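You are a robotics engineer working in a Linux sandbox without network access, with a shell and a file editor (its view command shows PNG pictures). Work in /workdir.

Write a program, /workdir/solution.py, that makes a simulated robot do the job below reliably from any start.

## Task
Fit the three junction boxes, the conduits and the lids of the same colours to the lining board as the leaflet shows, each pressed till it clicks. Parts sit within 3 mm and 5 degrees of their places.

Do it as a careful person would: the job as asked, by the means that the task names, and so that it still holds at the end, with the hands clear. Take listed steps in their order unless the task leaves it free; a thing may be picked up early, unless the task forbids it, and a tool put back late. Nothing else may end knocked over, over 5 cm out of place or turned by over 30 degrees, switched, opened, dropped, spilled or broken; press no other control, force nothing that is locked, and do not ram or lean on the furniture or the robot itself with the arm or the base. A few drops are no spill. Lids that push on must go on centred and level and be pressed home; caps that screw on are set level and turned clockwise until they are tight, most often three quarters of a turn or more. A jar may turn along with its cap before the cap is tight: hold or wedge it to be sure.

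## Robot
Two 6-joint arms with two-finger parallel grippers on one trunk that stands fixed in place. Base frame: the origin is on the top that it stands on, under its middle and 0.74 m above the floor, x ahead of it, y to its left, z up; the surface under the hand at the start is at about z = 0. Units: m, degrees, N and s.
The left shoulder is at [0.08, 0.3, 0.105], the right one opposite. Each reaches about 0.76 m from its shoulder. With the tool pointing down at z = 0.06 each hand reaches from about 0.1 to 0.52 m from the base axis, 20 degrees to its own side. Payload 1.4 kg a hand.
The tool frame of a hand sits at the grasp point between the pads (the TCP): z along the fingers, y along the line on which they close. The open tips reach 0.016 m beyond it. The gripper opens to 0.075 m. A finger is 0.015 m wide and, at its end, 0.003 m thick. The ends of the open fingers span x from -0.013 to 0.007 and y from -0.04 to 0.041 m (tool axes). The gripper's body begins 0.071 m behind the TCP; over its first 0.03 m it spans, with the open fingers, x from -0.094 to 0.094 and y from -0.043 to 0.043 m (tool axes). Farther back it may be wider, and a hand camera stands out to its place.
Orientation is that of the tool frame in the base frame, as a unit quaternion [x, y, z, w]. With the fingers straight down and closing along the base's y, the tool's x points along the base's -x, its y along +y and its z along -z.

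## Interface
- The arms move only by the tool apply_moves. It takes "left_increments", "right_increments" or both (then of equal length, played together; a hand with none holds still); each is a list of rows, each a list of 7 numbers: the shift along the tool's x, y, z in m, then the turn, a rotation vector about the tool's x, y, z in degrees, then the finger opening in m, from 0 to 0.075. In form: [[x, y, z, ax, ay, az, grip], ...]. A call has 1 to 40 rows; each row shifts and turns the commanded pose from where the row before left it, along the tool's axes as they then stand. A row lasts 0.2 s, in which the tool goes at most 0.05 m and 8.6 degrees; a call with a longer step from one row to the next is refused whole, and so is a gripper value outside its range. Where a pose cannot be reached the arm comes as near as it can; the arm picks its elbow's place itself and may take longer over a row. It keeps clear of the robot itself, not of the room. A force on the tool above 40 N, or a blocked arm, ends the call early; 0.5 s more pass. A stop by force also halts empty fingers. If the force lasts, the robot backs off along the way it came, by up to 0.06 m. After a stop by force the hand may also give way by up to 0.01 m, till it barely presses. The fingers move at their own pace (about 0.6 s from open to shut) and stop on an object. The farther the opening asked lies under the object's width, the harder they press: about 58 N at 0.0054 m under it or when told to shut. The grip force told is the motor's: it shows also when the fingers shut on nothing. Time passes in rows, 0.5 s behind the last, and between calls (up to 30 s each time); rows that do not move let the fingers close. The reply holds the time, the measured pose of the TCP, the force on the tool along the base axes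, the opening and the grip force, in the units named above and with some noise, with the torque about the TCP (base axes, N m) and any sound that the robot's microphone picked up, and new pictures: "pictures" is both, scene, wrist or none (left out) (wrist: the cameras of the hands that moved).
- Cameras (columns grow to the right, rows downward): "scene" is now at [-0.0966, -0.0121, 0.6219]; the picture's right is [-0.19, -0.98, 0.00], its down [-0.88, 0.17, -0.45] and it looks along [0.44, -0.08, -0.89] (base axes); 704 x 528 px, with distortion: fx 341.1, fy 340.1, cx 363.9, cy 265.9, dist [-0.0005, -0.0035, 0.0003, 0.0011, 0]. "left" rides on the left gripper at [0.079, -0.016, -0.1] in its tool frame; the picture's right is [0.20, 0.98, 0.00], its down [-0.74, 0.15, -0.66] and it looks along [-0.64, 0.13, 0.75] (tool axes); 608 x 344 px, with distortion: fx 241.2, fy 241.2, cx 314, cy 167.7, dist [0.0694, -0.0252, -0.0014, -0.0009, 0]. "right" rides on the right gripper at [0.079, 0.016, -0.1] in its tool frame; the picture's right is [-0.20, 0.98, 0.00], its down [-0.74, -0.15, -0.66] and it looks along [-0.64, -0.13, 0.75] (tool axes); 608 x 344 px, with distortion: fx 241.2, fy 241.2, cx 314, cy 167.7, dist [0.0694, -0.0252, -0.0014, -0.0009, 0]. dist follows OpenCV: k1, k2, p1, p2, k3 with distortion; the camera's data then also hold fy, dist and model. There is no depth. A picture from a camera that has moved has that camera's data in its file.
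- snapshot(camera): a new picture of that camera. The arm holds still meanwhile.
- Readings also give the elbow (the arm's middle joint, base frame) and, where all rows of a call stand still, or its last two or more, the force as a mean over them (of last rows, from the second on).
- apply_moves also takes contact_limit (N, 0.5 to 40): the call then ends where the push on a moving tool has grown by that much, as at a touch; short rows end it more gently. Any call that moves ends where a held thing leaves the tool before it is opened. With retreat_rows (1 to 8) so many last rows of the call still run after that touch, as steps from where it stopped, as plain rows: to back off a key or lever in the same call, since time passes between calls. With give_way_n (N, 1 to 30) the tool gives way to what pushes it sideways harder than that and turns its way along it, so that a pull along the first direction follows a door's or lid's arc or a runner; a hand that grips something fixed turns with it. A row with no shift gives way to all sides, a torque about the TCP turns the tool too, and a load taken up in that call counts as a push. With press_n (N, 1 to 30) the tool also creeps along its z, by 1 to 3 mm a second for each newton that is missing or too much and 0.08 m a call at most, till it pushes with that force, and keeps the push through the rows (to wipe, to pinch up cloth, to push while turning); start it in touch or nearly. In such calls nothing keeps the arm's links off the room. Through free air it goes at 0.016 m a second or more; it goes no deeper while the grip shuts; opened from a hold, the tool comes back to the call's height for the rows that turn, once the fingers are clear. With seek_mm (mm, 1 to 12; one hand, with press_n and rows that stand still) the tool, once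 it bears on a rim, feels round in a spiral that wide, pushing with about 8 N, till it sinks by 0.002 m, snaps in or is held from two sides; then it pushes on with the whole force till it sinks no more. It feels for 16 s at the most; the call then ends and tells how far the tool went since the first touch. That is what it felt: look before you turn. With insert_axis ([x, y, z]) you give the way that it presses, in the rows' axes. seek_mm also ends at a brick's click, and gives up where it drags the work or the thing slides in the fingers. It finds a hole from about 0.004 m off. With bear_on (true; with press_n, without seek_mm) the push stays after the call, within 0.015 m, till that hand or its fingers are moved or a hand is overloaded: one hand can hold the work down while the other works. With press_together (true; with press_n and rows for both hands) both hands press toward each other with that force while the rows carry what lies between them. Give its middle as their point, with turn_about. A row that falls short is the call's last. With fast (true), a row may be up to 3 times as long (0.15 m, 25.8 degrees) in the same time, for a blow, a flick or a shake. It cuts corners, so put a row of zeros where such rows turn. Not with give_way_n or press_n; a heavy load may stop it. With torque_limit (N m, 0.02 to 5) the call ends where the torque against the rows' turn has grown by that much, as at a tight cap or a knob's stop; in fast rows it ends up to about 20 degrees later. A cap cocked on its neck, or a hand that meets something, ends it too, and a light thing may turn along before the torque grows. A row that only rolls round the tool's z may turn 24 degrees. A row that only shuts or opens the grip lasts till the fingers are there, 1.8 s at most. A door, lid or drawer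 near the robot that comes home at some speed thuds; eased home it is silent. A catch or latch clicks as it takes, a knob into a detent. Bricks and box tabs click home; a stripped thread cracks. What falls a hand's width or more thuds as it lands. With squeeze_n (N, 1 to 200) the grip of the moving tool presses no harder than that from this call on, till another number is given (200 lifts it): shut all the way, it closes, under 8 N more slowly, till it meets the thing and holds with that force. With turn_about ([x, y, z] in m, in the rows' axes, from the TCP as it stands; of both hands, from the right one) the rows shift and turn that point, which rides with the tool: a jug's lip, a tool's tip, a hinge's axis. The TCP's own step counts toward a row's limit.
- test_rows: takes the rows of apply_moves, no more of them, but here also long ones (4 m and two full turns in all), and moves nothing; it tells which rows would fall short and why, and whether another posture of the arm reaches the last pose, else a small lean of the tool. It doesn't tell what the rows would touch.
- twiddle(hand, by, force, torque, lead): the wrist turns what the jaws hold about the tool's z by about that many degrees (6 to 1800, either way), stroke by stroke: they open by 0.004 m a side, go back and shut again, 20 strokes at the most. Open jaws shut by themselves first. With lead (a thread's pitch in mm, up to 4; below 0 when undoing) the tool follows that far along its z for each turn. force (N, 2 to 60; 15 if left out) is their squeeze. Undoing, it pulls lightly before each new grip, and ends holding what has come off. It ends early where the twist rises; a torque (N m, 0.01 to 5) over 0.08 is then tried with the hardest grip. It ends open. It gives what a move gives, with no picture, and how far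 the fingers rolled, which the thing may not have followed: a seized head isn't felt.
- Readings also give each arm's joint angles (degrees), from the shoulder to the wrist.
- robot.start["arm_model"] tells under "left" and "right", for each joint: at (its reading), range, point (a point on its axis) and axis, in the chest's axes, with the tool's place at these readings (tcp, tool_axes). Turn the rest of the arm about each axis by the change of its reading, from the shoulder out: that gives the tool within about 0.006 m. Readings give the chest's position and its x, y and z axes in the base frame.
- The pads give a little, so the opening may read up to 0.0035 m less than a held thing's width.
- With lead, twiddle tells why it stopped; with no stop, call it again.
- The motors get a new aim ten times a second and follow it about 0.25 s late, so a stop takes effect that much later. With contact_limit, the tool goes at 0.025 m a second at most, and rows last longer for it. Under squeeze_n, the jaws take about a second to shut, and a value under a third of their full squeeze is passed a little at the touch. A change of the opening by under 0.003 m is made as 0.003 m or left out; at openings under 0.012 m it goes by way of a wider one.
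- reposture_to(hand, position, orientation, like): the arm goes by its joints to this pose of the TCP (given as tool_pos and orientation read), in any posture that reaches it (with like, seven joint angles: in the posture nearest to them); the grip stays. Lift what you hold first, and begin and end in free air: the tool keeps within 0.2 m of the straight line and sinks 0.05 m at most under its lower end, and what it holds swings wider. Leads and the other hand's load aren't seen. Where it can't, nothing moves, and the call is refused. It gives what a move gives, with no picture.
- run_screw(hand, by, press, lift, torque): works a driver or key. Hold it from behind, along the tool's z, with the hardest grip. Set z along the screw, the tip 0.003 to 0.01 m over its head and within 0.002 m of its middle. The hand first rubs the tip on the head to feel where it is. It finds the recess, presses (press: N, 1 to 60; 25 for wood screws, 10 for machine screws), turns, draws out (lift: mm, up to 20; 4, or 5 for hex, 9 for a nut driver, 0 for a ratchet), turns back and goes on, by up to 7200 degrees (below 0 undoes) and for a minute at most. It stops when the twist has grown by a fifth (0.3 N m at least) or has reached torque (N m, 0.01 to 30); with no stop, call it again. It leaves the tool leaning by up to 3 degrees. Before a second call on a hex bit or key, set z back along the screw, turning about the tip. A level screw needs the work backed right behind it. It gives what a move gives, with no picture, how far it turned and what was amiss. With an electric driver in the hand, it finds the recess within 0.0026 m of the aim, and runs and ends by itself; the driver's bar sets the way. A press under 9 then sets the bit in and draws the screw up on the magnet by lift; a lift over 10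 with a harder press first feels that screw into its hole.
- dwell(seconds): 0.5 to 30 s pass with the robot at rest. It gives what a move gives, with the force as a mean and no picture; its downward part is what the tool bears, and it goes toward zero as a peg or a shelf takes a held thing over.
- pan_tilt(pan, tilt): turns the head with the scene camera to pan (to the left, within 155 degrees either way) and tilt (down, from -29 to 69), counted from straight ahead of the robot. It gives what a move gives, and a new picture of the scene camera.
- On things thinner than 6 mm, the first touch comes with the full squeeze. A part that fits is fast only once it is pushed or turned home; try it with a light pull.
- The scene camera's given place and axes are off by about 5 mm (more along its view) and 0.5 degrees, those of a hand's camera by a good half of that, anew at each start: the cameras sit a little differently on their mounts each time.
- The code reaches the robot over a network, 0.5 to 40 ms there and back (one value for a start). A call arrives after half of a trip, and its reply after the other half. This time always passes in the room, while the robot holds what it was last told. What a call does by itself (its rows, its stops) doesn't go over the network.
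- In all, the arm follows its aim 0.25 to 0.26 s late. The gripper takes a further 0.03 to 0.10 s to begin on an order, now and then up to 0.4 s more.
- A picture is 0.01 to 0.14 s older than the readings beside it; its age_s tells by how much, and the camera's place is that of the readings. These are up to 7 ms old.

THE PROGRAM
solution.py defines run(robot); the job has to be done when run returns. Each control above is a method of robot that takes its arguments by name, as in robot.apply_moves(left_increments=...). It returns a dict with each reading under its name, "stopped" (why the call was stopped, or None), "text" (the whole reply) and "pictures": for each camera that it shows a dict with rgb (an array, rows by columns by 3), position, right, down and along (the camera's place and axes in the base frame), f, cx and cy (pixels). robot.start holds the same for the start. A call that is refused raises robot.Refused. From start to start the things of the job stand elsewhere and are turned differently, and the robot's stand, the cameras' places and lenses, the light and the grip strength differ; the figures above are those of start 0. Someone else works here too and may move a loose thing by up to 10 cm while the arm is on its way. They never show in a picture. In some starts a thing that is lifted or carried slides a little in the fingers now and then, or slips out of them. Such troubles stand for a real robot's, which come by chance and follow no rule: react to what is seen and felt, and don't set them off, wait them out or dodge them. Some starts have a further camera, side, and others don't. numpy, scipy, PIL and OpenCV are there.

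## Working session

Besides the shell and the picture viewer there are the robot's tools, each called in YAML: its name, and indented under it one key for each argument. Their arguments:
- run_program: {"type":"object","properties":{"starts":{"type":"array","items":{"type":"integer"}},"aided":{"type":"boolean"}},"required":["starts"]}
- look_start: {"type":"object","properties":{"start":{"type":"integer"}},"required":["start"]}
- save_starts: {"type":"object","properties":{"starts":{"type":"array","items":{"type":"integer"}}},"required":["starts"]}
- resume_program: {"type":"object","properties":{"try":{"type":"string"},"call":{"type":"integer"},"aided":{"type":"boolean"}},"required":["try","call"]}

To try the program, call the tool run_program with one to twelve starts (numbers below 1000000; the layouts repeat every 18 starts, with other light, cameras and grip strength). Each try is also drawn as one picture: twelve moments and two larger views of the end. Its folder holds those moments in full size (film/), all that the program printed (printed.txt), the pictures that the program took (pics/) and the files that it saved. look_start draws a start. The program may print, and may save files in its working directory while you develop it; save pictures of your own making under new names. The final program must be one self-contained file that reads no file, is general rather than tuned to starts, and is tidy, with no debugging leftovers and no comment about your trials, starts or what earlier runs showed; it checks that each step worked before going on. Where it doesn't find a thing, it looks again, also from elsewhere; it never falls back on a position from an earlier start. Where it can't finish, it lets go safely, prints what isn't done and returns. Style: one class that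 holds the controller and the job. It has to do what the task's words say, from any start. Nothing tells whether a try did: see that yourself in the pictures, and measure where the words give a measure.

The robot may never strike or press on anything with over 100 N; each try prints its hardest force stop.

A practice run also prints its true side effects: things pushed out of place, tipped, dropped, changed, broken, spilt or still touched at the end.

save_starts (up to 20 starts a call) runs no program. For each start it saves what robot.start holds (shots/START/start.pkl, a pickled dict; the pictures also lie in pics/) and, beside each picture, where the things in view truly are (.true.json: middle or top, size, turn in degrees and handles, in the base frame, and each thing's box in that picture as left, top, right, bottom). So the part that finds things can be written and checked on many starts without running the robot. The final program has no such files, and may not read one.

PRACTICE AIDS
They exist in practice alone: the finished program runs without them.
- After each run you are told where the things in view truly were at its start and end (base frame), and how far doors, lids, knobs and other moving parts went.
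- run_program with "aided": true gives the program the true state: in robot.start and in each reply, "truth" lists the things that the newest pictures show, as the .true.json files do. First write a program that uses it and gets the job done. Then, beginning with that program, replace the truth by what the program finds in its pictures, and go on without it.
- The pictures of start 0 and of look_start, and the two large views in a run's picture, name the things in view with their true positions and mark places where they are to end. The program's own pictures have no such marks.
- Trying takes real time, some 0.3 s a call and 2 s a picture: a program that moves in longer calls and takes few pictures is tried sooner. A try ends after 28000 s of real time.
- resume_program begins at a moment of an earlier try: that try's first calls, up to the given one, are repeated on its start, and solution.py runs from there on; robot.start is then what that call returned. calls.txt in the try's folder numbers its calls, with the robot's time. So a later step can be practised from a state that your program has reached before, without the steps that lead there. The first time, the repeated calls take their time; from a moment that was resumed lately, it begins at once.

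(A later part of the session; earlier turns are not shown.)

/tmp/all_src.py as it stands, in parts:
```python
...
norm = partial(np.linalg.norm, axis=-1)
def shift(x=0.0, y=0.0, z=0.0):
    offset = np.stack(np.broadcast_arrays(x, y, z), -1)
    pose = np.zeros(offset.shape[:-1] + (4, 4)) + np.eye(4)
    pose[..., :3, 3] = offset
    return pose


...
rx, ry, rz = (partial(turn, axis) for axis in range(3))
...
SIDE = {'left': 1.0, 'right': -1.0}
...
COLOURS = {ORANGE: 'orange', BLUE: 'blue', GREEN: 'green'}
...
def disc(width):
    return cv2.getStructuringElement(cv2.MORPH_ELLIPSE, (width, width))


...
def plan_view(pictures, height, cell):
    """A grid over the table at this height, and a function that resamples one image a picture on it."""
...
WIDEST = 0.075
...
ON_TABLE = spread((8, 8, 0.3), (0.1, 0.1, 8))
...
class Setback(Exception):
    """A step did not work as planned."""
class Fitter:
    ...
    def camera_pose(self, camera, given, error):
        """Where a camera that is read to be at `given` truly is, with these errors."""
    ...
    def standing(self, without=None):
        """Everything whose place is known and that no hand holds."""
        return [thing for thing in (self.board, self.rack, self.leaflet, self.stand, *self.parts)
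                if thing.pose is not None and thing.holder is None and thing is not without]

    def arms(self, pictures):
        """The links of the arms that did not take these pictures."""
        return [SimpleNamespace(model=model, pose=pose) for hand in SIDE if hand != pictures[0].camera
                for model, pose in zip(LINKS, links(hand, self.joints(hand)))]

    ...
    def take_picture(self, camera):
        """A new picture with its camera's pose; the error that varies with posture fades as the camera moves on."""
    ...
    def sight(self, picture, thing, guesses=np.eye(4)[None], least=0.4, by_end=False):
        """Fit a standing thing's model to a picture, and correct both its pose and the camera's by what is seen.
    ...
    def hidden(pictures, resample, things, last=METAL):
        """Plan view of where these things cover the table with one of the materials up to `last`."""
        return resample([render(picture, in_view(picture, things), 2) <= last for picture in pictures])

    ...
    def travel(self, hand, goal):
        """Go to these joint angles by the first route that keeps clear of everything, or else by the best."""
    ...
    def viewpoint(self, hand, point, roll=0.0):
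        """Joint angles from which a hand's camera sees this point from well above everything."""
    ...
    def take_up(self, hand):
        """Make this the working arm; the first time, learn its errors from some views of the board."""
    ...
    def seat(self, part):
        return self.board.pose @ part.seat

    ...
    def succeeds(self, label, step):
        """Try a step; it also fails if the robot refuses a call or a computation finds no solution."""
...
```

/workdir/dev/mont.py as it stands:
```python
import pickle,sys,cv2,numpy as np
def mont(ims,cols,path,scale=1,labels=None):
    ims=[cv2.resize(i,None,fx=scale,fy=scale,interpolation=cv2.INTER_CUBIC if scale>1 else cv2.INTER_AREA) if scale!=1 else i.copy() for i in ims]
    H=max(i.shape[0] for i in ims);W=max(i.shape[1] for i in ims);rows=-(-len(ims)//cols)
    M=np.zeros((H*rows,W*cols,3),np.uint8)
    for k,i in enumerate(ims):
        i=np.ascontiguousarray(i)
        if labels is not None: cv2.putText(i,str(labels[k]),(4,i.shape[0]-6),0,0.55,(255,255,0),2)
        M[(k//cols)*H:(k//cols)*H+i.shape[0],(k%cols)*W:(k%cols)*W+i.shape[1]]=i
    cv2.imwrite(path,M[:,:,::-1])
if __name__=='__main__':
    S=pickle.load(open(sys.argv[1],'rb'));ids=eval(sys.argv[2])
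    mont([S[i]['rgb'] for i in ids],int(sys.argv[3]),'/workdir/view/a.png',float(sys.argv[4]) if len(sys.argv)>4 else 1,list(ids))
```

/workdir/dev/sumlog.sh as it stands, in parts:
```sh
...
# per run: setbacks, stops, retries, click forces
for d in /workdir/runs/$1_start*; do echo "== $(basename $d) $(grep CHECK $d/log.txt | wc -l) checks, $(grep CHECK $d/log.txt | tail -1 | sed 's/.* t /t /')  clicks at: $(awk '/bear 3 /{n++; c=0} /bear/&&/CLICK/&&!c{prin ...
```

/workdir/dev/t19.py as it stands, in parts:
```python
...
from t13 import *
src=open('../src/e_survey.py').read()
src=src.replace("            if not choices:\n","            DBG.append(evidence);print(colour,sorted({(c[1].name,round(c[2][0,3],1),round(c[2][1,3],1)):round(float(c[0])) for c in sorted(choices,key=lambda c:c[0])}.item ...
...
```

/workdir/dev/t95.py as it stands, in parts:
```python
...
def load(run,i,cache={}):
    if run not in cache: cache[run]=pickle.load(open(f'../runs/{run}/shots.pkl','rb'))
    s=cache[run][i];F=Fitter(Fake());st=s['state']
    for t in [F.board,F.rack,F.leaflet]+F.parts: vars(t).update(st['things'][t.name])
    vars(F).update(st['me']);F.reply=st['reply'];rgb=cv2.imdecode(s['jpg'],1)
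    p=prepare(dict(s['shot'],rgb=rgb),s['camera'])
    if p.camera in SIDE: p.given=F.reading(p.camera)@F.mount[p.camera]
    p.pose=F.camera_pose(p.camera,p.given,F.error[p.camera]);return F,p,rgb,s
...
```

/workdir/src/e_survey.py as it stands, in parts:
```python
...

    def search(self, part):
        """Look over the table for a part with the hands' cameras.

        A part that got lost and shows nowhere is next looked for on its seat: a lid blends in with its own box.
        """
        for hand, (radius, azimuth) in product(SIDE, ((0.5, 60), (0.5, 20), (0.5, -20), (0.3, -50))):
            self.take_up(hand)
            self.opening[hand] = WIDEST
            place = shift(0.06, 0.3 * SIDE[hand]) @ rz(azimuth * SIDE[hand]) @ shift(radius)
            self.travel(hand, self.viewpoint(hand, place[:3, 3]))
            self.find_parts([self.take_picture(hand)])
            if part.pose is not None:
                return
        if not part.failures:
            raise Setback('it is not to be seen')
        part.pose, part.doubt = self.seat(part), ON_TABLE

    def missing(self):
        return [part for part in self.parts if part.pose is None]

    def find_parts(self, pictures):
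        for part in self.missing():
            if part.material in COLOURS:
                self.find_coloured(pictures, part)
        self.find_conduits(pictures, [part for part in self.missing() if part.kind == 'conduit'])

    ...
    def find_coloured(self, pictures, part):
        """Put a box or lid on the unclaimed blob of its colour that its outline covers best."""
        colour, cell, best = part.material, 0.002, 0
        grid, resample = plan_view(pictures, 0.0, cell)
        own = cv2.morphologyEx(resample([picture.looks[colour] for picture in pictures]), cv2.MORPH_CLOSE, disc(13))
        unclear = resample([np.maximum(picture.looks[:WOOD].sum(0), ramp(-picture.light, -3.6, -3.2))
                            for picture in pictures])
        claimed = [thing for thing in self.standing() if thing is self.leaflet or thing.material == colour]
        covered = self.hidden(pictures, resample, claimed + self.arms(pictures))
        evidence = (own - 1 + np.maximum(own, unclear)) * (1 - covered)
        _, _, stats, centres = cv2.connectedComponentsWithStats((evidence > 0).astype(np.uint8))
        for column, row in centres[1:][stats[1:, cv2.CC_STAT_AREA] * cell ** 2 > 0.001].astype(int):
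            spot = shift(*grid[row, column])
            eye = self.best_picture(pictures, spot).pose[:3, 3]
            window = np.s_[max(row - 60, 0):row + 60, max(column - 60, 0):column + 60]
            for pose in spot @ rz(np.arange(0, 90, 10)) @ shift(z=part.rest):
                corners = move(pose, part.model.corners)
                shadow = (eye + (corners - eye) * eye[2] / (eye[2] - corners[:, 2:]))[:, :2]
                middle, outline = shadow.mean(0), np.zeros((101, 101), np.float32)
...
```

```bash
cd /workdir; grep -n -B1 -A12 "^LINKS\|^def links" src/*.py | cut -c1-170; cat dev/t97.py | head -40
```

```text
src/a_geometry.py-98-
src/a_geometry.py:99:def links(hand, joints):
src/a_geometry.py-100-    """Frames of the shoulder, elbow, both wrist joints and the tool."""
src/a_geometry.py-101-    q = np.moveaxis(np.asarray(joints, float), -1, 0)
src/a_geometry.py-102-    shoulder = shift(0.06, 0.3 * SIDE[hand], 0.105) @ rz(q[0]) @ shift(0.02) @ ry(q[1])
src/a_geometry.py-103-    elbow = shoulder @ shift(z=UPPER_ARM) @ ry(q[2] - 90)
src/a_geometry.py-104-    pitch = elbow @ shift(*FOREARM) @ ry(q[3] - 90)
src/a_geometry.py-105-    side = pitch @ shift(z=-WRIST) @ rx(q[4])
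src/a_geometry.py-106-    return shoulder, elbow, pitch, side, side @ rz(q[5]) @ shift(*HAND) @ DOWN
src/a_geometry.py-107-
src/a_geometry.py-108-
src/a_geometry.py-109-def forward(hand, joints):
src/a_geometry.py-110-    return links(hand, joints)[-1]
src/a_geometry.py-111-
--
src/b_models.py-143-PALM = build([(block(-96, 7, -70, 70, -130, -60), DARK)], 50)
src/b_models.py:144:LINKS = [build([(corners, DARK)], 50) for corners in (
src/b_models.py-145-    square(42, -40, 300), block(-40, 270, -38, 38, -35, 95), block(-42, 90, -42, 42, -110, 35), square(42, -110, 0),
src/b_models.py-146-    block(-96, 100, -70, 70, -130, 15))]
src/b_models.py-147-
src/b_models.py-148-
src/b_models.py-149-def hand_spheres(hand, gap):
src/b_models.py-150-    """Centres and radii of spheres that cover a hand, in the tool's frame; each finger counts as a whole wedge."""
src/b_models.py-151-    tip, root = block(-4.6, 6, 0, 2.7, 15, 15)[::2], block(-92, 9, 0, 28, -58, -58)[::2]
src/b_models.py-152-    sections = np.linspace(tip, root, 13) + (0, 500 * gap, 0)
src/b_models.py-153-    finger = np.linspace(sections[:, :2], sections[:, 2:], 4).reshape(-1, 3)
src/b_models.py-154-    spheres = [(*point, 0) for point in np.vstack([finger, finger * (1, -1, 1)])]
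src/b_models.py-155-    spheres += [(x, y, -84, 22) for x in (-76, -44, -12) for y in (-24, 0, 24)]
src/b_models.py-156-    spheres += [(-44, 0, z, 33) for z in (-115, -145, -175)]
from t95 import *
import lib
C=pickle.load(open('/tmp/cc.pkl','rb'));ims=[];lab=[]
_b=lib.best_overlay;EV=[]
def bo(v,*a):
    r=_b(v,*a);EV.append((v[0].copy(),r[0]));return r
lib.best_overlay=bo
for run,i,name in C:
    P=[load(run,i+k)[1] for k in range(3)];F,p,rgb,s=load(run,i+3)
    F.reply=load(run,i+2)[0].reply;Q=[load(run,k)[1] for k in range(3)];F.grey_at_first=1-plan_view(Q,0.016,0.003)[1]([np.minimum(q.looks[:WOOD+1].sum(0),1) for q in Q])
    cs=[c for c in F.parts if c.kind=='conduit' and not c.fitted]
    for c in cs: c.pose=None
    EV.clear();F.find_conduits(P,cs);part=next(c for c in cs if c.name==name)
    tr=[x for x in load(run,i+2)[3]['truth'] if x['name']==name]
    print(run[-3:],name,part.pose is not None and xyz(part.pose),[(x['centre'],x['yaw']) for x in tr],np.round([e[1] for e in EV],2))
    y=int((F.board.pose[1,3]+0.9)/0.003);e=EV[0][0][70:210,y-100:y+120][::-1,::-1]
    ims.append(cv2.resize(np.uint8(np.dstack([e*127+128]*3)),None,fx=2,fy=2));lab.append(run[-3:]+name[:6])
mont(ims,3,'/workdir/view/a.png',1,lab)
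```

```bash
cd /workdir/dev; sed -n 1,22p t95.py; cat > t100.py <<'E'
from t95 import *
import lib
run='054_start65'
P=[load(run,k)[1] for k in range(3)];F,p,rgb,s=load(run,3);F.reply=load(run,2)[0].reply
for q in P: F.sight(q,F.board)
part=F.parts[8];print(part.name,part.pose)
grid,resample=plan_view(P,0.0,0.002);colour=part.material
own = cv2.morphologyEx(resample([picture.looks[colour] for picture in P]), cv2.MORPH_CLOSE, disc(13))
claimed = [thing for thing in F.standing() if thing is F.leaflet or thing.material == colour]
covered=F.hidden(P,resample,claimed+F.arms(P))
i,j=np.unravel_index(norm(grid-(0.154,-0.368,0)).argmin(),own.shape)
w=np.s_[i-50:i+50,j-50:j+50]
col=np.dstack([resample([load(run,k)[2][...,c] for k in range(3)])[w] for c in range(3)])
ims=[cv2.resize(np.uint8(x),None,fx=3,fy=3) for x in (col,np.dstack([own[w]*255]*3),np.dstack([covered[w]*255]*3))]
mont(ims,3,'/workdir/view/a.png',1,['rgb','own','cov'])
print(col[50,40],col[40,50],own[w].sum()*4e-6,(own*(1-covered))[w].sum()*4e-6)
E
OMP_NUM_THREADS=1 python3 t100.py
```

```text
# replay sight_fallen on saved pictures:  run pic[,pic..]
from lib import *
class Fake:
    def __init__(s): s.start=pickle.load(open('../shots/13/start.pkl','rb'))
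import lib
LAST=[];_t=track
def track(*a,**k):
    r=_t(*a,**k);LAST.append(r);return r
lib.track=track
def load(run,i,cache={}):
    if run not in cache: cache[run]=pickle.load(open(f'../runs/{run}/shots.pkl','rb'))
    s=cache[run][i];F=Fitter(Fake());st=s['state']
    for t in [F.board,F.rack,F.leaflet]+F.parts: vars(t).update(st['things'][t.name])
    vars(F).update(st['me']);F.reply=st['reply'];rgb=cv2.imdecode(s['jpg'],1)
    p=prepare(dict(s['shot'],rgb=rgb),s['camera'])
    if p.camera in SIDE: p.given=F.reading(p.camera)@F.mount[p.camera]
    p.pose=F.camera_pose(p.camera,p.given,F.error[p.camera]);return F,p,rgb,s
if __name__=='__main__':
    ims=[];lab=[]
    for a in sys.argv[1:]:
        run,i,name=a.split(':');F,p,rgb,s=load(run,int(i));part=F.parts[int(name)];LAST.clear();t=time.time();F.sight_fallen(p,part)
        f=sorted([x.fit for x in LAST])[::-1]
green lid None
[ 81.7207 133.877   87.1895] [ 90.6992 136.8125  95.6289] 0.0030458209 0.001526246
```

View /workdir/view/a.png

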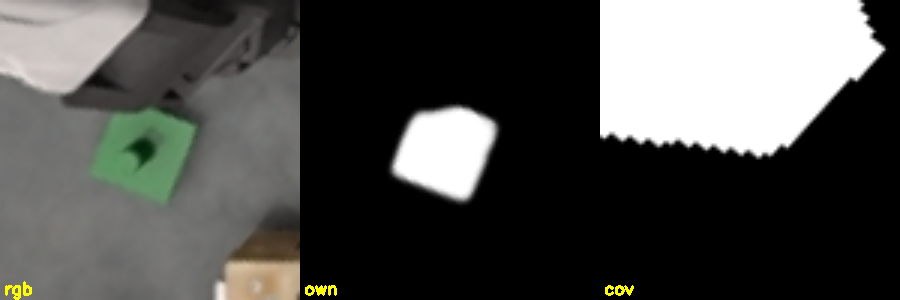

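```bash
cd /workdir/dev; ls ../runs/*/shots.pkl | wc -l; cat > t101.py <<'E'
from t95 import *
import lib
runs=sorted(glob.glob('../runs/0[345]*/shots.pkl'))
k0,kn=int(sys.argv[1]),int(sys.argv[2]);seen=set()
runs=[r for r in runs[::-1] if not (r.split('_start')[1] in seen or seen.add(r.split('_start')[1]))]
for r in runs[k0::kn]:
    run=r.split('/')[2];load.__defaults__[0].clear()
    try:
        S=pickle.load(open(r,'rb'));load.__defaults__[0][run]=S
        if [s['camera'] for s in S[:3]]!=['scene']*3: continue
        out=[]
        for b in (0,3):
            if S[b]['camera']!='scene': break
            P=[load(run,b+k)[1] for k in range(3)];F=load(run,b+3)[0];F.reply=S[b+2]['state']['reply']
            for q in P: q.pose=F.camera_pose('scene',q.given,F.error['scene'])
            grid,resample=plan_view(P,0.0,0.002);arms=F.hidden(P,resample,F.arms(P))
            for colour in COLOURS:
                own = cv2.morphologyEx(resample([picture.looks[colour] for picture in P]), cv2.MORPH_CLOSE, disc(13))
                n,_,st,c=cv2.connectedComponentsWithStats((own*arms>0.3).astype(np.uint8))
                for k in range(1,n):
                    if st[k,4]>40:
                        pt=grid[int(c[k,1]),int(c[k,0])];d=min([norm(np.array(t['centre'])[:2]-pt[:2]) for s in S[:8] for t in s['truth'] or []] or [9])
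                        out.append((b,colour,int(st[k,4])*4,pt[:2].round(2).tolist(),round(float(d),2)))
        print(run,out,flush=True)
    except Exception as e: print(run,'ERR',repr(e)[:80])
E
(OMP_NUM_THREADS=1 python3 t101.py 0 2 > /tmp/a0 &  OMP_NUM_THREADS=1 python3 t101.py 1 2 > /tmp/a1; wait); cat /tmp/a0 /tmp/a1 | wc -l; cat /tmp/a0 /tmp/a1 | grep -v "\[\]$" | cut -c1-220
```

```text
156
71
052_start251 [(0, 1, 2828, [0.12, -0.47], 0.01)]
052_start249 [(0, 0, 360, [0.12, -0.56], 0.02)]
052_start245 [(0, 2, 1044, [0.14, -0.37], 0.01)]
051_start243 [(0, 2, 1700, [0.14, -0.39], 0.02)]
050_start235 [(0, 0, 1632, [0.13, -0.43], 0.02)]
050_start233 [(0, 1, 2428, [0.12, -0.48], 0.01)]
050_start231 [(0, 0, 452, [0.12, -0.57], 0.02)]
050_start227 [(0, 2, 980, [0.14, -0.37], 0.01)]
050_start225 [(0, 2, 1180, [0.14, -0.4], 0.01)]
045_start40 [(0, 0, 2492, [0.11, -0.64], 0.03), (0, 1, 1948, [0.12, -0.5], 0.02)]
045_start217 [(0, 0, 1148, [0.14, -0.42], 0.01)]
045_start215 [(0, 1, 3236, [0.12, -0.48], 0.02)]
045_start207 [(0, 2, 1244, [0.14, -0.41], 0.01)]
034_start58 [(0, 0, 1876, [0.11, -0.63], 0.02), (0, 1, 1736, [0.12, -0.5], 0.01)]
034_start54 [(0, 2, 1056, [0.11, -0.48], 0.02), (3, 0, 2916, [0.4, -0.59], 0.01), (3, 0, 5644, [0.6, -0.42], 0.04), (3, 2, 300, [0.09, -0.45], 0.03), (3, 2, 2112, [0.49, -0.37], 0.03)]
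030_start51 [(0, 0, 768, [0.12, -0.58], 0.03)]
030_start47 [(0, 2, 924, [0.14, -0.37], 0.01)]
054_start65 [(0, 2, 1640, [0.14, -0.37], 0.01), (3, 0, 4248, [0.34, -0.6], 0.01), (3, 1, 1352, [0.25, -0.58], 0.02), (3, 1, 5424, [0.57, -0.33], 0.03), (3, 2, 6260, [0.6, -0.43], 0.04)]
054_start307 [(0, 0, 1844, [0.13, -0.42], 0.02)]
051_start238 [(0, 0, 1780, [0.11, -0.63], 0.02), (0, 1, 1772, [0.12, -0.5], 0.01)]
050_start234 [(0, 2, 1272, [0.11, -0.49], 0.02), (3, 0, 2568, [0.4, -0.6], 0.01), (3, 0, 6676, [0.6, -0.42], 0.05), (3, 2, 216, [0.1, -0.45], 0.03), (3, 2, 292, [0.43, -0.29], 0.09), (3, 2, 2608, [0.49, -0.37], 0.03)]
050_start213 [(0, 0, 816, [0.12, -0.57], 0.03)]
045_start220 [(0, 0, 2712, [0.1, -0.63], 0.03), (0, 1, 2236, [0.12, -0.5], 0.02)]
045_start216 [(0, 2, 1084, [0.11, -0.48], 0.03), (3, 0, 3112, [0.41, -0.59], 0.01), (3, 0, 5572, [0.6, -0.42], 0.05), (3, 2, 200, [0.1, -0.45], 0.03), (3, 2, 356, [0.43, -0.29], 0.09), (3, 2, 1832, [0.5, -0.37], 0.04)]
034_start63 [(0, 2, 1240, [0.14, -0.4], 0.01)]
034_start55 [(0, 0, 1884, [0.13, -0.43], 0.02)]
032_start53 [(0, 1, 3352, [0.12, -0.48], 0.02)]
030_start45 [(0, 2, 1432, [0.14, -0.4], 0.01)]
```

```bash
cd /workdir/dev; cat sub.py; python3 - <<'E'
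from sub import *
f='e_survey.py'
import os
p='/workdir/src/e_survey.py';s=open(p).read()
a=s.index("    def search(self, part):");b=s.index("    def missing(self):")
s=s[:a]+'''    def search(self, part):
        """Look for a part with the hands' cameras, all over the table.

        One that got lost is first looked for on its seat, as a lid blends in with its own box.
        """
        if part.failures:
            part.pose, part.doubt = self.seat(part), ON_TABLE
            if self.succeeds(part.name, partial(self.approach, part)):
                return
            part.pose = None
        for hand, (radius, azimuth) in product(SIDE, ((0.5, 60), (0.5, 20), (0.5, -20), (0.3, -50), (0.5, -70))):
            self.take_up(hand)
            self.opening[hand] = WIDEST
            place = shift(0.06, 0.3 * SIDE[hand]) @ rz(azimuth * SIDE[hand]) @ shift(radius)
            self.travel(hand, self.viewpoint(hand, place[:3, 3]))
            self.find_parts([self.take_picture(hand)])
            if part.pose is not None:
                return
        raise Setback('it is not to be seen')

'''+s[b:]
old='''        claimed = [thing for thing in self.standing() if thing is self.leaflet or thing.material == colour]
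        covered = self.hidden(pictures, resample, claimed + self.arms(pictures))
        evidence = (own - 1 + np.maximum(own, unclear)) * (1 - covered)
'''
new='''        unclear = np.maximum(unclear, self.hidden(pictures, resample, self.arms(pictures)))
        claimed = [thing for thing in self.standing() if thing is self.leaflet or thing.material == colour]
        evidence = (own - 1 + np.maximum(own, unclear)) * (1 - self.hidden(pictures, resample, claimed))
'''
assert old in s;s=s.replace(old,new);open(p,'w').write(s)
E
for s in 64 66 67 68; do echo == $s; grep -v "settle\|sight board" ../runs/054_start$s/log.txt | sed 's/  */ /g' | awk '/DROP/{f=1;n=$2} f&&(/DROP|FALLEN|SETBACK|CHECK/||$0~"sight "n" lid"||/plan/)' | cut -c1-150 | head -34; done
```

```text
def sub(f,a,b,n=1):
    s=open('/workdir/src/'+f).read()
    assert s.count(a)>=1,(f,a)
    open('/workdir/src/'+f,'w').write(s.replace(a,b) if n==0 else s.replace(a,b,n))
def cut(f,a,b,new):
    s=open('/workdir/src/'+f).read();i=s.index(a);j=s.index(b,i+1) if b else len(s)
    open('/workdir/src/'+f,'w').write(s[:i]+new+s[j:])
== 64
DROP orange lid [-8.2 2.6 27.9 -0.5 -0.2 0.1]
SETBACK #273 orange lid let go
 pic69 #320 sight orange lid False fit 0.25 24 moved [-0. 0. 0. 0. 0. 0.] cam [0. 0. 0. 0. 0. 0.]
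 plan orange lid left tilt 0 stage [120. 0. 5. 0. 0. 180.] cost 3.6 q [ 48. 6. 122. 55. 1. 48.] -> [-79. 20. 104. 59. -1. -24.] 0.5s
 pic70 FALLEN orange lid [0.08 0.04 0.04] False [234.7 463.7 5. 0. 0. 20. ] tilt 0 []
 pic70 #326 sight orange lid False fit 0.00 92 moved [-0. 0. 0. 0. 0. 0.] cam [-0. 0. -0. 0. 0. -0.]
SETBACK #326 orange lid it is not where it was seen
 pic84 #374 sight orange lid False fit 0.00 0 moved [-0. 0. 0. 0. 0. 0.] cam [ 0. -0. 0. -0. 0. -0.]
 plan orange lid left tilt 0 stage [120. 0. 5. 0. 0. 180.] cost 4.9 q [ 44. 1. 126. 51. 7. 52.] -> [-77. 13. 112. 51. -4. -26.] 0.5s
 pic85 FALLEN orange lid [0.06 0.05 0.04] False [236.5 463.6 5. 0. 0. 20. ] tilt 0 []
 pic85 #380 sight orange lid False fit 0.00 103 moved [-0. 0. 0. 0. 0. 0.] cam [-0. 0. -0. 0. 0. -0.]
SETBACK #380 orange lid it is not where it was seen
 pic99 #428 sight orange lid False fit 0.36 14 moved [0. 0. 0. 0. 0. 0.] cam [ 0. 0. -0. -0. 0. 0.]
 plan orange lid left tilt 0 final cost 3.4 q [ 45. 2. 126. 55. 9. 81.] -> [-20. -21. 126. 72. 4. 36.] 0.1s
 pic100 FALLEN orange lid [0.1 0.08 0.07] False [238.5 469.5 5. 0. 0. 20. ] tilt 0 []
 pic100 #434 sight orange lid False fit 0.00 81 moved [0. 0. 0. 0. 0. 0.] cam [0. 0. 0. 0. 0. 0.]
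SETBACK #434 orange lid it is not where it was seen
 plan blue lid right tilt 0 final cost 1.3 q [ -3. -16. 143. 59. 8. -44.] -> [ 73. 5. 106. 68. -4. 92.] 0.1s
 plan blue lid right tilt 0 final cost 0.1 q [ 1. -14. 142. 59. 7. -34.] -> [ 72. 1. 110. 66. -4. 107.] 0.1s
DROP blue lid [ 5.6 -8.6 41.3 -0.2 0.1 -3.1]
SETBACK #456 blue lid let go
 pic106 #470 sight blue lid True fit 0.31 108 moved [-0.7 0.1 -0. -0. 0. 1.3] cam [ 0. -0.2 0.1 -0. -0. 0. ]
 plan blue lid right tilt 0 final cost 5.5 q [ 56. -5. 122. 38. -1. -10.] -> [ 62. -6. 115. 47. -4. -17.] 0.2s
 pic110 FALLEN blue lid [0.67 0.67 0.65] True [225.1 -38. 53.7 9.7 -9.2 -8.3] tilt 13 [[0.205, -0.03, 0.056], [0.207, -0.039, 0.093]]
 pic110 #485 sight blue lid False fit 0.35 136 moved [ 0. -0. 0. -0. 0. -0.] cam [ 0. 0. 0. 0. 0. -0.]
SETBACK #485 blue lid it is not where it was seen
 pic113 #499 sight blue lid True fit 0.39 111 moved [-0.8 0.3 -0. -0. -0. 1.1] cam [ 0. -0.1 0.1 -0. 0. 0. ]
 plan blue lid right tilt 0 final cost 7.4 q [ 56. -4. 122. 38. -1. -10.] -> [ 62. -6. 115. 47. -4. -17.] 0.2s
 pic117 FALLEN blue lid [0.65 0.63 0.62] True [220.6 -37.6 54. 7.2 -5.6 -7.7] tilt 9 [[0.205, -0.03, 0.056], [0.207, -0.039, 0.093]]
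 pic117 #514 sight blue lid False fit 0.36 132 moved [ 0. -0. -0. -0. 0. -0.] cam [-0. 0. -0. 0. 0. 0.]
SETBACK #514 blue lid it is not where it was seen
 pic120 #528 sight blue lid True fit 0.41 108 moved [-0.8 0.2 -0. -0. 0. 0.9] cam [ 0. -0.1 0.1 -0. 0. 0. ]
 plan blue lid left tilt 0 final cost 9.2 q [-57. 24. 88. 65. -24. -74.] -> [-66. 8. 102. 51. 8. 22.] 0.5s
 pic124 FALLEN blue lid [0.55 0.42 0.41] False [231. -45.3 44.7 -0. 0. 0.9] tilt 0 [[0.205, -0.03, 0.056], [0.207, -0.039, 0.093]]
== 66
DROP orange lid [ 6.8 1.7 37.7 -0.7 0.6 9.7]
SETBACK #209 orange lid let go
 pic43 #223 sight orange lid True fit 0.63 95 moved [-1.4 -2.7 -0. -0. 0. 2.4] cam [-0.1 0. -0. 0. 0. -0. ]
 plan orange lid left tilt 0 final cost 0.5 q [ -4. -6. 123. 57. 6. 44.] -> [-19. -13. 120. 64. 3. 16.] 0.1s
 pic46 FALLEN orange lid [0.71 0.64 0.61] True [277.7 268. 42.4 0.2 -8.1 46. ] tilt 8 [[0.255, 0.23, 0.056], [0.263, 0.252, 0.096]]
 pic46 #226 sight orange lid True fit 0.62 89 moved [-0.3 7.8 2. 0.3 0.1 -0.8] cam [-4.7 -0.9 0.5 0. -0.2 -0.3]
 plan orange lid left tilt 0 final cost 5.6 q [ 4. -19. 134. 59. -2. 83.] -> [-39. -18. 126. 70. 8. -98.] 0.1s
 pic47 #228 sight orange lid True fit 0.44 97 moved [ 3.6 -0.9 1.1 -0.2 -0.2 0.9] cam [ 2.1 -1.1 0.2 0. 0.1 0.1]
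 pic48 #232 sight orange lid True fit 0.42 92 moved [ 0.5 -0.7 0.2 -0.3 0. 0.2] cam [ 0.3 0. 0.1 -0. 0. 0. ]
SETBACK #242 orange lid it is not seen in the hand
 pic51 #253 sight orange lid True fit 0.95 117 moved [ -3.6 -26.1 -0. -0. -0. -6.5] cam [ 0.9 1.5 1.5 -0.1 0.1 0. ]
 pic54 #265 sight orange lid True fit 0.88 126 moved [ 0.3 -1.3 0. 0. 0. 3.4] cam [ 0.1 -0. 0. -0. -0. 0. ]
 plan orange lid left tilt 0 final cost 0.5 q [-79. -1. 127. 45. -3. -20.] -> [-19. -13. 120. 64. 3. 16.] 0.2s
 pic55 FALLEN orange lid [0.98 0.96 0.96] True [116.2 70.7 5. 0. 0. 83.5] tilt 0 [[0.113, 0.068, 0.014]]
 pic55 #268 sight orange lid True fit 0.96 141 moved [ 0.2 0.1 -0. -0. -0. -0.2] cam [ 0.1 0.3 -0.3 0. -0. -0. ]
 plan orange lid left tilt 0 final cost -1.0 q [-79. -1. 127. 45. -3. -20.] -> [-19. -13. 120. 64. 3. 16.] 0.2s
 pic56 #270 sight orange lid True fit 0.79 163 moved [ 0.5 -0.4 -0. -0. -0. 0.4] cam [-0.1 0.1 0.1 -0. -0. -0. ]
 pic57 #273 sight orange lid True fit 0.75 163 moved [ 0.1 0.2 0. -0. -0. -0.2] cam [ 0.1 -0.1 0. -0. -0. -0. ]
 pic60 #293 sight orange lid True fit 0.79 159 moved [ 0.4 -0.2 -0. 0.1 0.4 0.2] cam [ 0. -0. -0. -0. -0. -0.]
 CHECK orange lid t 674.0 real 1302
 plan blue lid right tilt 0 final cost 0.1 q [ -6. 26. 95. 46. -6. -26.] -> [ 52. 8. 100. 57. 3. 4.] 0.1s
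 plan blue lid right tilt 0 final cost -1.4 q [ -6. 25. 96. 46. -6. -25.] -> [ 52. 8. 101. 57. 3. 4.] 0.1s
DROP blue lid [ 2.9 6.5 39.9 -0.1 -1.2 5.5]
SETBACK #313 blue lid let go
 pic73 #348 sight blue lid True fit 0.49 57 moved [-1.3 -0.2 -0. 0. 0. -3.3] cam [ 0.3 0.3 0.1 -0.1 0.1 -0.1]
 plan blue lid right tilt 0 final cost 0.2 q [ 39. 7. 110. 49. -4. -20.] -> [ 53. 9. 99. 61. -9. -40.] 0.1s
 pic74 FALLEN blue lid [0.42 0.42 0.41] False [308.4 -86.9 44.2 0. 0. 6.7] tilt 0 []
 pic74 #354 sight blue lid False fit 0.02 113 moved [ 0. -0. -0. -0. 0. 0.] cam [ 0. 0. -0. -0. 0. -0.]
SETBACK #354 blue lid it is not where it was seen
 pic88 #401 sight blue lid True fit 0.63 71 moved [-0.4 -0.8 -0. 0. 0. -3.7] cam [ 0.2 0.6 -0.2 -0.2 0.1 0. ]
 plan blue lid left tilt 0 final cost 0.1 q [-48. 14. 101. 47. 2. 7.] -> [-60. 18. 87. 57. 4. 12.] 0.1s
 pic89 FALLEN blue lid [0.14 0.12 0.12] False [304.5 38.3 44.2 0. 0. 6.3] tilt 0 []
 pic89 #407 sight blue lid False fit 0.01 135 moved [ 0. 0. 0. -0. 0. -0.] cam [ 0. 0. 0. 0. 0. -0.]
SETBACK #407 blue lid it is not where it was seen
== 67
DROP orange lid [-0.4 -1.9 29.3 -0.6 -0.1 1.9]
SETBACK #163 orange lid let go
 plan orange lid left tilt 0 final cost 0.1 q [-30. -11. 120. 62. 8. 30.] -> [-30. -11. 120. 62. 8. 30.] 0.1s
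 pic49 FALLEN orange lid [0.94 0.94 0.93] True [262. 178.2 81. -0.1 -0.5 -0.6] tilt 1 [[0.255, 0.18, 0.056], [0.255, 0.18, 0.091]]
 pic49 #216 sight orange lid True fit 0.91 128 moved [-0. -0. 0. 0.1 -0. -0. ] cam [ 0. 0. 0. 0. -0. -0.]
 plan orange lid left tilt 0 final cost -1.4 q [-30. -12. 120. 61. 8. 29.] -> [-30. -11. 120. 62. 8. 30.] 0.1s
 pic50 #218 sight orange lid True fit 0.80 157 moved [ 0.4 -0.3 0.4 0.2 1.3 0.1] cam [ 0.3 -0.3 -0.1 -0. -0. -0. ]
 pic51 #220 sight orange lid True fit 0.72 143 moved [-0.2 0.5 -0.1 0. 0.1 0.2] cam [-0.2 0. 0. -0. -0. -0. ]
 pic54 #239 sight orange lid True fit 0.89 132 moved [ 0.5 0.1 -0.4 0.1 0.9 0.3] cam [-0. -0. -0. -0. 0. -0.]
 CHECK orange lid t 492.9 real 964
 plan blue lid right tilt 0 final cost 0.0 q [ -1. 3. 123. 44. 1. 30.] -> [ 52. 5. 103. 61. -1. 9.] 0.1s
 plan blue lid right tilt 0 final cost -1.5 q [ -1. 3. 123. 44. 1. 29.] -> [ 52. 5. 103. 61. -1. 8.] 0.1s
SETBACK #247 blue lid it is not where it was seen
 plan blue lid right tilt 0 final cost 0.0 q [-19. 3. 123. 43. -5. -12.] -> [ 53. 4. 103. 63. 3. 37.] 0.1s
 pic60 FALLEN blue lid [0.96 0.95 0.94] True [ 313.9 -390. 5. 0. 0. -123.5] tilt 0 [[0.315, -0.385, 0.014]]
 plan blue lid right tilt 0 final cost -1.5 q [-19. 3. 124. 43. -5. -13.] -> [ 53. 4. 103. 62. 3. 37.] 0.1s
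DROP blue lid [ 0.5 0.1 32.6 0.1 -0.3 -8. ]
SETBACK #279 blue lid let go
 pic76 #326 sight blue lid True fit 0.51 80 moved [-0.7 -0.3 -0. 0. 0. -6.8] cam [-0. 0.4 -0. -0.1 0. -0. ]
 plan blue lid right tilt 0 final cost 1.1 q [49. 19. 94. 56. -2. -1.] -> [ 51. 5. 103. 61. -3. -6.] 0.4s
 pic77 FALLEN blue lid [0.39 0.3 0.29] False [306.9 -45.1 44.2 0. 0. 3.2] tilt 0 []
 pic77 #328 sight blue lid False fit 0.02 121 moved [0. 0. 0. 0. 0. 0.] cam [-0. 0. -0. 0. 0. -0.]
SETBACK #328 blue lid it is not where it was seen
 pic91 #375 sight blue lid True fit 0.53 78 moved [-0.3 -0.3 -0. 0. 0. -6.1] cam [ 0. 0.2 -0. -0.1 0. -0. ]
 plan blue lid left tilt 0 final cost 1.4 q [-51. 23. 92. 46. -8. -18.] -> [-60. 23. 83. 54. -7. -14.] 0.2s
 pic92 FALLEN blue lid [0.18 0.15 0.13] False [307.9 -44.5 44.2 0. 0. 3.9] tilt 0 []
 pic92 #381 sight blue lid False fit 0.14 90 moved [ 0. 0. 0. -0. 0. 0.] cam [ 0. 0. 0. -0. 0. 0.]
SETBACK #381 blue lid it is not where it was seen
 plan green lid right tilt 0 final cost 0.3 q [-30. -28. 146. 53. 12. 67.] -> [ 36. 21. 82. 59. -11. -35.] 0.1s
 plan green lid right tilt 0 final cost -1.2 q [-30. -29. 147. 53. 11. 65.] -> [ 36. 21. 82. 59. -11. -35.] 0.2s
DROP green lid [ -5.7 1. 29.6 0.3 0.2 -19.4]
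SETBACK #402 green lid let go
 plan green lid right tilt 0 final cost 0.2 q [35. 21. 83. 58. 5. 24.] -> [35. 21. 83. 58. 5. 24.] 0.3s
 pic110 FALLEN green lid [0.77 0.76 0.76] True [394.4 -84.8 86.3 0.6 -0.6 -15.4] tilt 1 [[0.395, -0.08, 0.056], [0.389, -0.08, 0.096]]
== 68
DROP orange lid [ -0.2 -5.8 35.4 0.2 0.2 -11. ]
SETBACK #216 orange lid let go
 pic56 #251 sight orange lid False fit 0.27 106 moved [0. 0. 0. 0. 0. 0.] cam [-0. -0. -0. 0. 0. -0.]
 plan orange lid left tilt 0 final cost 0.7 q [-15. 4. 114. 56. 5. 32.] -> [-18. -12. 120. 65. 3. 16.] 0.1s
 pic57 FALLEN orange lid [0.64 0.57 0.5 ] False [315.8 228.1 44.2 0. 0. 20. ] tilt 0 []
 pic57 #253 sight orange lid False fit 0.08 115 moved [0. 0. 0. 0. 0. 0.] cam [ 0. 0. -0. -0. 0. -0.]
SETBACK #253 orange lid it is not where it was seen
 pic67 #288 sight orange lid False fit 0.29 105 moved [0. 0. 0. 0. 0. 0.] cam [ 0. 0. 0. -0. 0. 0.]
 plan orange lid left tilt 0 final cost 1.4 q [-16. -3. 121. 46. 1. -1.] -> [-22. -16. 123. 67. 15. 64.] 0.1s
 pic68 FALLEN orange lid [0.41 0.41 0.4 ] False [318.2 231. 44.2 0. 0. 30. ] tilt 0 []
 pic68 #290 sight orange lid False fit 0.08 134 moved [0. 0. 0. 0. 0. 0.] cam [-0. -0. 0. 0. 0. -0.]
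SETBACK #290 orange lid it is not where it was seen
 pic78 #325 sight orange lid False fit 0.28 104 moved [ 0. -0. 0. 0. 0. 0.] cam [-0. 0. 0. -0. 0. -0.]
 plan orange lid left tilt 0 final cost 2.2 q [-12. 11. 106. 63. 1. 25.] -> [-19. -4. 114. 70. 1. 2.] 0.2s
 pic79 FALLEN orange lid [0.38 0.38 0.37] False [318.2 229.5 44.2 0. 0. 30. ] tilt 0 []
 pic79 #327 sight orange lid False fit 0.05 136 moved [ 0. -0. 0. 0. 0. 0.] cam [-0. -0. 0. 0. 0. 0.]
SETBACK #327 orange lid it is not where it was seen
 plan blue lid right tilt 0 final cost 0.0 q [ 71. 16. 107. 42. -1. -9.] -> [ 53. 9. 99. 59. -4. -20.] 0.2s
 plan blue lid right tilt 0 final cost -1.5 q [ 72. 16. 108. 42. -1. -10.] -> [ 53. 9. 99. 59. -4. -20.] 0.2s
DROP blue lid [-7.8 7.5 30.8 0.5 0. -9. ]
SETBACK #350 blue lid let go
 pic96 #397 sight blue lid True fit 0.57 61 moved [ 0.6 1.8 0. -0. 0. 0. ] cam [-0.7 0.1 0.2 -0. -0.2 0. ]
 plan blue lid left tilt 0 final cost 1.0 q [-51. 15. 100. 51. 8. 29.] -> [-59. 20. 86. 61. -8. -32.] 0.1s
 pic97 FALLEN blue lid [0.16 0.15 0.15] False [281.3 29.4 44.2 -0. 0. 70. ] tilt 0 []
 pic97 #403 sight blue lid False fit 0.00 134 moved [-0. 0. 0. 0. 0. 0.] cam [-0. 0. 0. 0. 0. -0.]
SETBACK #403 blue lid it is not where it was seen
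 plan blue lid left tilt 0 final cost 0.2 q [-60. 19. 87. 59. 4. 13.] -> [-60. 19. 87. 59. 4. 13.] 0.1s
 pic112 FALLEN blue lid [0.73 0.71 0.71] True [245.3 -23.2 82.1 0.5 6.5 -8.5] tilt 7 [[0.255, -0.03, 0.056], [0.251, -0.028, 0.094]]
 pic112 #456 sight blue lid True fit 0.71 161 moved [-0.2 0.1 0.3 0.4 0.2 0. ] cam [ 0. -0.1 0.2 -0. -0. -0. ]
 plan blue lid left tilt 0 final cost -1.1 q [-58. 16. 91. 54. -2. 4.] -> [-61. 12. 97. 48. 7. 13.] 0.1s
 pic113 #458 sight blue lid True fit 0.68 168 moved [ 0.1 0.1 0.5 -0.2 -0.9 1.4] cam [ 0. -0.2 0.1 0. -0. 0. ]
 pic114 #462 sight blue lid True fit 0.78 179 moved [-0.4 -0.4 0. 0.2 -0.3 -0. ] cam [ 0.2 0. 0. 0. 0. -0. ]
 pic117 #484 sight blue lid True fit 0.89 144 moved [ 0.9 1. -0.5 -0.3 0.6 -0.8] cam [ 0. 0. -0.1 -0. -0. -0. ]
 CHECK blue lid t 1029.0 real 1876
```

```bash
cd /workdir; grep -n "^def " src/a_geometry.py src/b_models.py src/c_vision.py | cut -c1-120; sed -n '/^def blob_near/,$p' src/c_vision.py; sed -n '/^def clearance/,/^def /p' src/b_models.py; sed -n '/^def make_parts/,/^def [a-l]/p' src/b_models.py | head -60
```

```text
src/a_geometry.py:26:def shift(x=0.0, y=0.0, z=0.0):
src/a_geometry.py:33:def turn(axis, degrees):
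src/a_geometry.py:44:def twist(step):
src/a_geometry.py:52:def between(a, b):
src/a_geometry.py:58:def apart(a, b):
src/a_geometry.py:64:def move(pose, points):
src/a_geometry.py:68:def spread(millimetres, degrees):
src/a_geometry.py:73:def carried(doubt, frame):
src/a_geometry.py:79:def heading_of(vector):
src/a_geometry.py:83:def ramp(value, low, high):
src/a_geometry.py:99:def links(hand, joints):
src/a_geometry.py:109:def forward(hand, joints):
src/a_geometry.py:113:def inverse(hand, tool):
src/a_geometry.py:131:def arm_spheres(hand, joints):
src/a_geometry.py:137:def off_line(points, a, b):
src/a_geometry.py:143:def off_upper_arm(hand, joints, points):
src/a_geometry.py:148:def sag(joints):
src/a_geometry.py:157:def raised(hand, joints, height, radius=1.0):
src/a_geometry.py:167:def tucked(hand, azimuth, roll=0):
src/a_geometry.py:172:def slack(joints):
src/b_models.py:22:def block(x0, x1, y0, y1, z0, z1):
src/b_models.py:26:def square(half, z0, z1):
src/b_models.py:30:def cylinder(radius, z0, z1):
src/b_models.py:35:def build(solids, spacing=2.5):
src/b_models.py:60:def board_model():
src/b_models.py:82:def rack_model():
src/b_models.py:92:def leaflet_model():
src/b_models.py:100:def box_model(colour):
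src/b_models.py:112:def lid_model(colour):
src/b_models.py:117:def conduit_model(length):
src/b_models.py:122:def stand_model():
src/b_models.py:131:def finger_sections(gap):
src/b_models.py:138:def finger_model(gap):
src/b_models.py:149:def hand_spheres(hand, gap):
src/b_models.py:161:def body_room(hand, joints, gap):
src/b_models.py:173:def clearance(things, points, radii, most=0.03, table=True):
src/b_models.py:190:def grasp_poses(floor, headings, stances):
src/b_models.py:201:def make_parts():
src/b_models.py:243:def resting_tilt(part):
src/b_models.py:248:def lying(part, tilt):
src/c_vision.py:5:def prepare(shot, camera):
src/c_vision.py:34:def in_view(picture, things):
src/c_vision.py:39:def project(picture, points):
src/c_vision.py:50:def rays(picture, pixels):
src/c_vision.py:57:def inside(picture, pixels, border=0):
src/c_vision.py:61:def sample(image, pixels):
src/c_vision.py:65:def disc(width):
src/c_vision.py:69:def correlate(image, kernel):
src/c_vision.py:73:def ridges(light, cell):
src/c_vision.py:78:def plan_view(pictures, height, cell):
src/c_vision.py:92:def best_overlay(views, grid, patches, headings):
src/c_vision.py:109:def cast(scene, directions):
src/c_vision.py:133:def render(picture, scene, cell=4):
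src/c_vision.py:140:def visible_edges(picture, scene, most=1500):
src/c_vision.py:168:def match_edges(picture, edges, reach):
src/c_vision.py:189:def contrast(picture, material, pixels, outward, width):
src/c_vision.py:197:def align(picture, scene, doubt, count=1500):
src/c_vision.py:227:def track(picture, scene, doubt, start=None, reaches=(6, 4, 2.5, 2)):
src/c_vision.py:248:def blob_near(picture, scene, colour, point):
src/c_vision.py:257:def outline_poses(picture, model, pixels, count=150):
src/c_vision.py:270:def propped_poses(part, eye, count=300):
src/c_vision.py:280:def overhang(picture, scene):
def blob_near(picture, scene, colour, point):
    """The pixels of the largest patch of a colour near this point that the scene does not account for."""
    claimed = cv2.dilate(np.uint8(render(picture, scene) == colour), disc(9))
    own = cv2.morphologyEx(np.uint8((picture.looks[colour] > 0.5) & (claimed == 0)), cv2.MORPH_CLOSE, disc(7))
    _, labels, stats, centres = cv2.connectedComponentsWithStats(own)
    sizes = stats[1:, cv2.CC_STAT_AREA] * np.exp(-norm(centres[1:] - project(picture, point)) / 50)
    return np.argwhere(labels == 1 + np.argmax(np.r_[sizes, 100]))[:, ::-1]


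def outline_poses(picture, model, pixels, count=150):
    """Of a model's poses turned every way, those whose outlines touch the tangents round these pixels best."""
    if not len(pixels):
        return []
    across = rz(np.arange(0, 360, 15))[:, :2, 0]
    normals = np.c_[across, -(rays(picture, pixels)[:, :2] @ across.T).max(0)]
    turns = Rotation.random(30000, random_state=0)
    extents = (normals @ turns.as_matrix() @ model.corners[ConvexHull(model.corners).vertices].T).max(-1)
    places = -extents @ np.linalg.pinv(normals).T
    misfit = norm(extents + places @ normals.T) / places[:, 2]
    return twist(np.c_[places, turns.as_rotvec()][np.argsort(misfit)[:count]])


def propped_poses(part, eye, count=300):
    """Poses in which a conduit would look much the same from this eye, with its ends at other heights."""
    rng = np.random.default_rng(0)
    ends = move(part.pose, np.outer((-0.5, 0.5), (part.length, 0, 0)) + rng.normal(0, (0, 0.005, 0), (count, 2, 3)))
    heights = np.maximum(rng.uniform(0, 0.09, (count, 1)) + rng.normal(0, 0.015, (count, 2)), part.rest)
    a, b = (eye + (ends - eye) * ((heights - eye[2]) / (ends[..., 2] - eye[2]))[..., None]).swapaxes(0, 1)
    slope = np.degrees(np.arcsin((b - a)[:, 2] / norm(b - a)))
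    return shift(*(a + b).T / 2) @ rz(heading_of(b - a)) @ ry(-slope)


def overhang(picture, scene):
    """How far the first model, a tube, must slide for its nearest end in view to meet the first break in its skin."""
    model, pose = scene[0]
    (half, radius, _), eye = model.corners.max(0), inv(pose)[:3, 3]
    slides = np.arange(-min(0.06, 0.8 * half), 0.04, 0.0005)
    facing = np.arctan2(eye[2], eye[1]) + np.radians(np.linspace(-50, 50, 9))
    for side in np.sign(eye[0]) * np.array([1, -1]):
        skin = shift(side * (half + slides[:, None]), radius * np.cos(facing), radius * np.sin(facing))[..., :3, 3]
        skin = move(pose, skin)
        pixels = project(picture, skin)
        cover = cast(scene[1:], (skin / skin[..., 2:]).reshape(-1, 3))[0].reshape(skin.shape[:2])
        shown = (inside(picture, pixels, 2) & (cover > skin[..., 2] - 0.004)).mean(1) > 0.7
        colours = sample(picture.sharp, pixels)
        change = np.median(norm(colours[4:] - colours[:-4]), axis=1) * shown[4:] * shown[:-4]
        if change.max() > 0.12:
            first = np.argmax(change > max(0.1, 0.3 * change.max()))
            return side * slides[2 + first + change[first:first + 8].argmax()]
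    return None


def clearance(things, points, radii, most=0.03, table=True):
    """The least distance from each set of spheres to the table and to the things' bounding boxes."""
    radii = np.broadcast_to(radii, points.shape[:-1]).ravel()
    gaps = np.minimum(points[..., 2].ravel() - radii, most) if table else np.full(len(radii), most)
    points, shape = np.ascontiguousarray(points.reshape(-1, 3).T), points.shape[:-1]
    for thing in things:
        (low, high), back = thing.model.bounds.swapaxes(0, 1)[..., None], inv(thing.pose)
        local = back[:3, :3] @ points + back[:3, 3:]
        near = np.flatnonzero(np.maximum(low.min(0) - local, local - high.max(0)).max(0) < gaps + radii)
        local, least = local.take(near, 1), np.inf
        for a, b in zip(low, high):
            out = np.maximum(a - local, local - b)
            least = np.minimum(least, norm(np.maximum(out, 0), axis=0) + np.minimum(out.max(0), 0))
        gaps[near] = np.minimum(gaps[near], least - radii[near])
    return gaps.reshape(shape).min(-1)


def grasp_poses(floor, headings, stances):
def make_parts():
    """The parts in the leaflet's order, each with these fields besides its name, kind, material, model and length.

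    seat     its pose on the board
    rest     the height of its origin when it stands on the table
    hover    the lift that clears the fingers of it
    gate     the offset from its seat at which it is lined up, clear of all clips
    catch    the height over its seat at which it may get caught
    sway     how far to feel about at that height
    alike    the turns that leave it the same
    guesses  the turns that it is easily mistaken for
    spin     how far it may turn between the pads
    tilts    the angles at which it can lie
    grips    its width and its grasps: when it is upright, and when it is tipped over
    grasp    while it is held, the tool's pose in its frame, as last seen (`taken`: as the fingers closed)
    """
    tilts, quarters, parts = np.arange(-24, 49, 8), rz([0, 90, 180, 270]), []
    all_round = (quarters[:, None] @ ry(np.arange(0, 360, 10)) @ shift(z=-0.003)).reshape(-1, 4, 4)
    beside_notch = list(zip(tilts, np.interp(tilts, (-24, 8, 16, 48), (0, 5.5, -6, -2))))
    for colour, (x, y) in HOLES.items():
        parts.append(dict(
            name=COLOURS[colour] + ' box', kind='box', material=colour, model=box_model(colour), length=0,
            seat=shift(x / 1000, y / 1000), rest=0.012, hover=0.052, gate=(0.002 * np.sign(x), 0, 0.042),
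            catch=0.012, sway=(0.007, 0.007), alike=quarters[:1], guesses=quarters, spin=0, tilts=(0, 90, 180),
            grips=[(0.056, grasp_poses(5, (0, 90, 180, 270), beside_notch)), (0.056, shift(z=0.015) @ all_round)]))
    for name, (length, x, y, heading) in CONDUITS.items():
        parts.append(dict(
            name=name + ' conduit', kind='conduit', material=PALE, model=conduit_model(length), length=length / 1000,
            seat=shift(x / 1000, y / 1000, 0.0235) @ rz(heading), rest=0.010, hover=0.040, gate=(0, 0, 0.036),
            catch=0.0175, sway=(0.007 + length / 60000, 0.003), guesses=quarters[:1], spin=0, tilts=(0,),
            alike=(rz([[0], [180]]) @ rx(np.arange(-30, 31, 10))).reshape(-1, 4, 4),
            grips=[(0.020, grasp_poses(-7, [0], product(tilts[1:-1], np.arange(-7, 8) * length / 20)))]))
    for colour, (x, y) in HOLES.items():
        parts.append(dict(
            name=COLOURS[colour] + ' lid', kind='lid', material=colour, model=lid_model(colour), length=0,
            seat=shift(x / 1000, y / 1000, 0.041), rest=0.005, hover=0.040, gate=(0, 0, 0.014),
            catch=0.005, sway=(0.005, 0.005), alike=quarters, guesses=quarters[:1], spin=3, tilts=(0, 135),
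            grips=[(0.0156, grasp_poses(6, range(0, 90, 15), product(tilts, [0]))), (0.056, all_round)]))
    unknown = dict.fromkeys(('pose', 'doubt', 'holder', 'width', 'grasp', 'taken'))
    return [SimpleNamespace(fitted=False, plans=[], failures=[], **unknown, **part) for part in parts]


def resting_tilt(part):
    """Of the angles at which a part can lie, the one nearest to how it is tipped now."""
    return max(part.tilts, key=lambda tilt: np.cos(np.radians(tilt) - np.arccos(np.clip(part.pose[2, 2], -1, 1))))


def lying(part, tilt):
```

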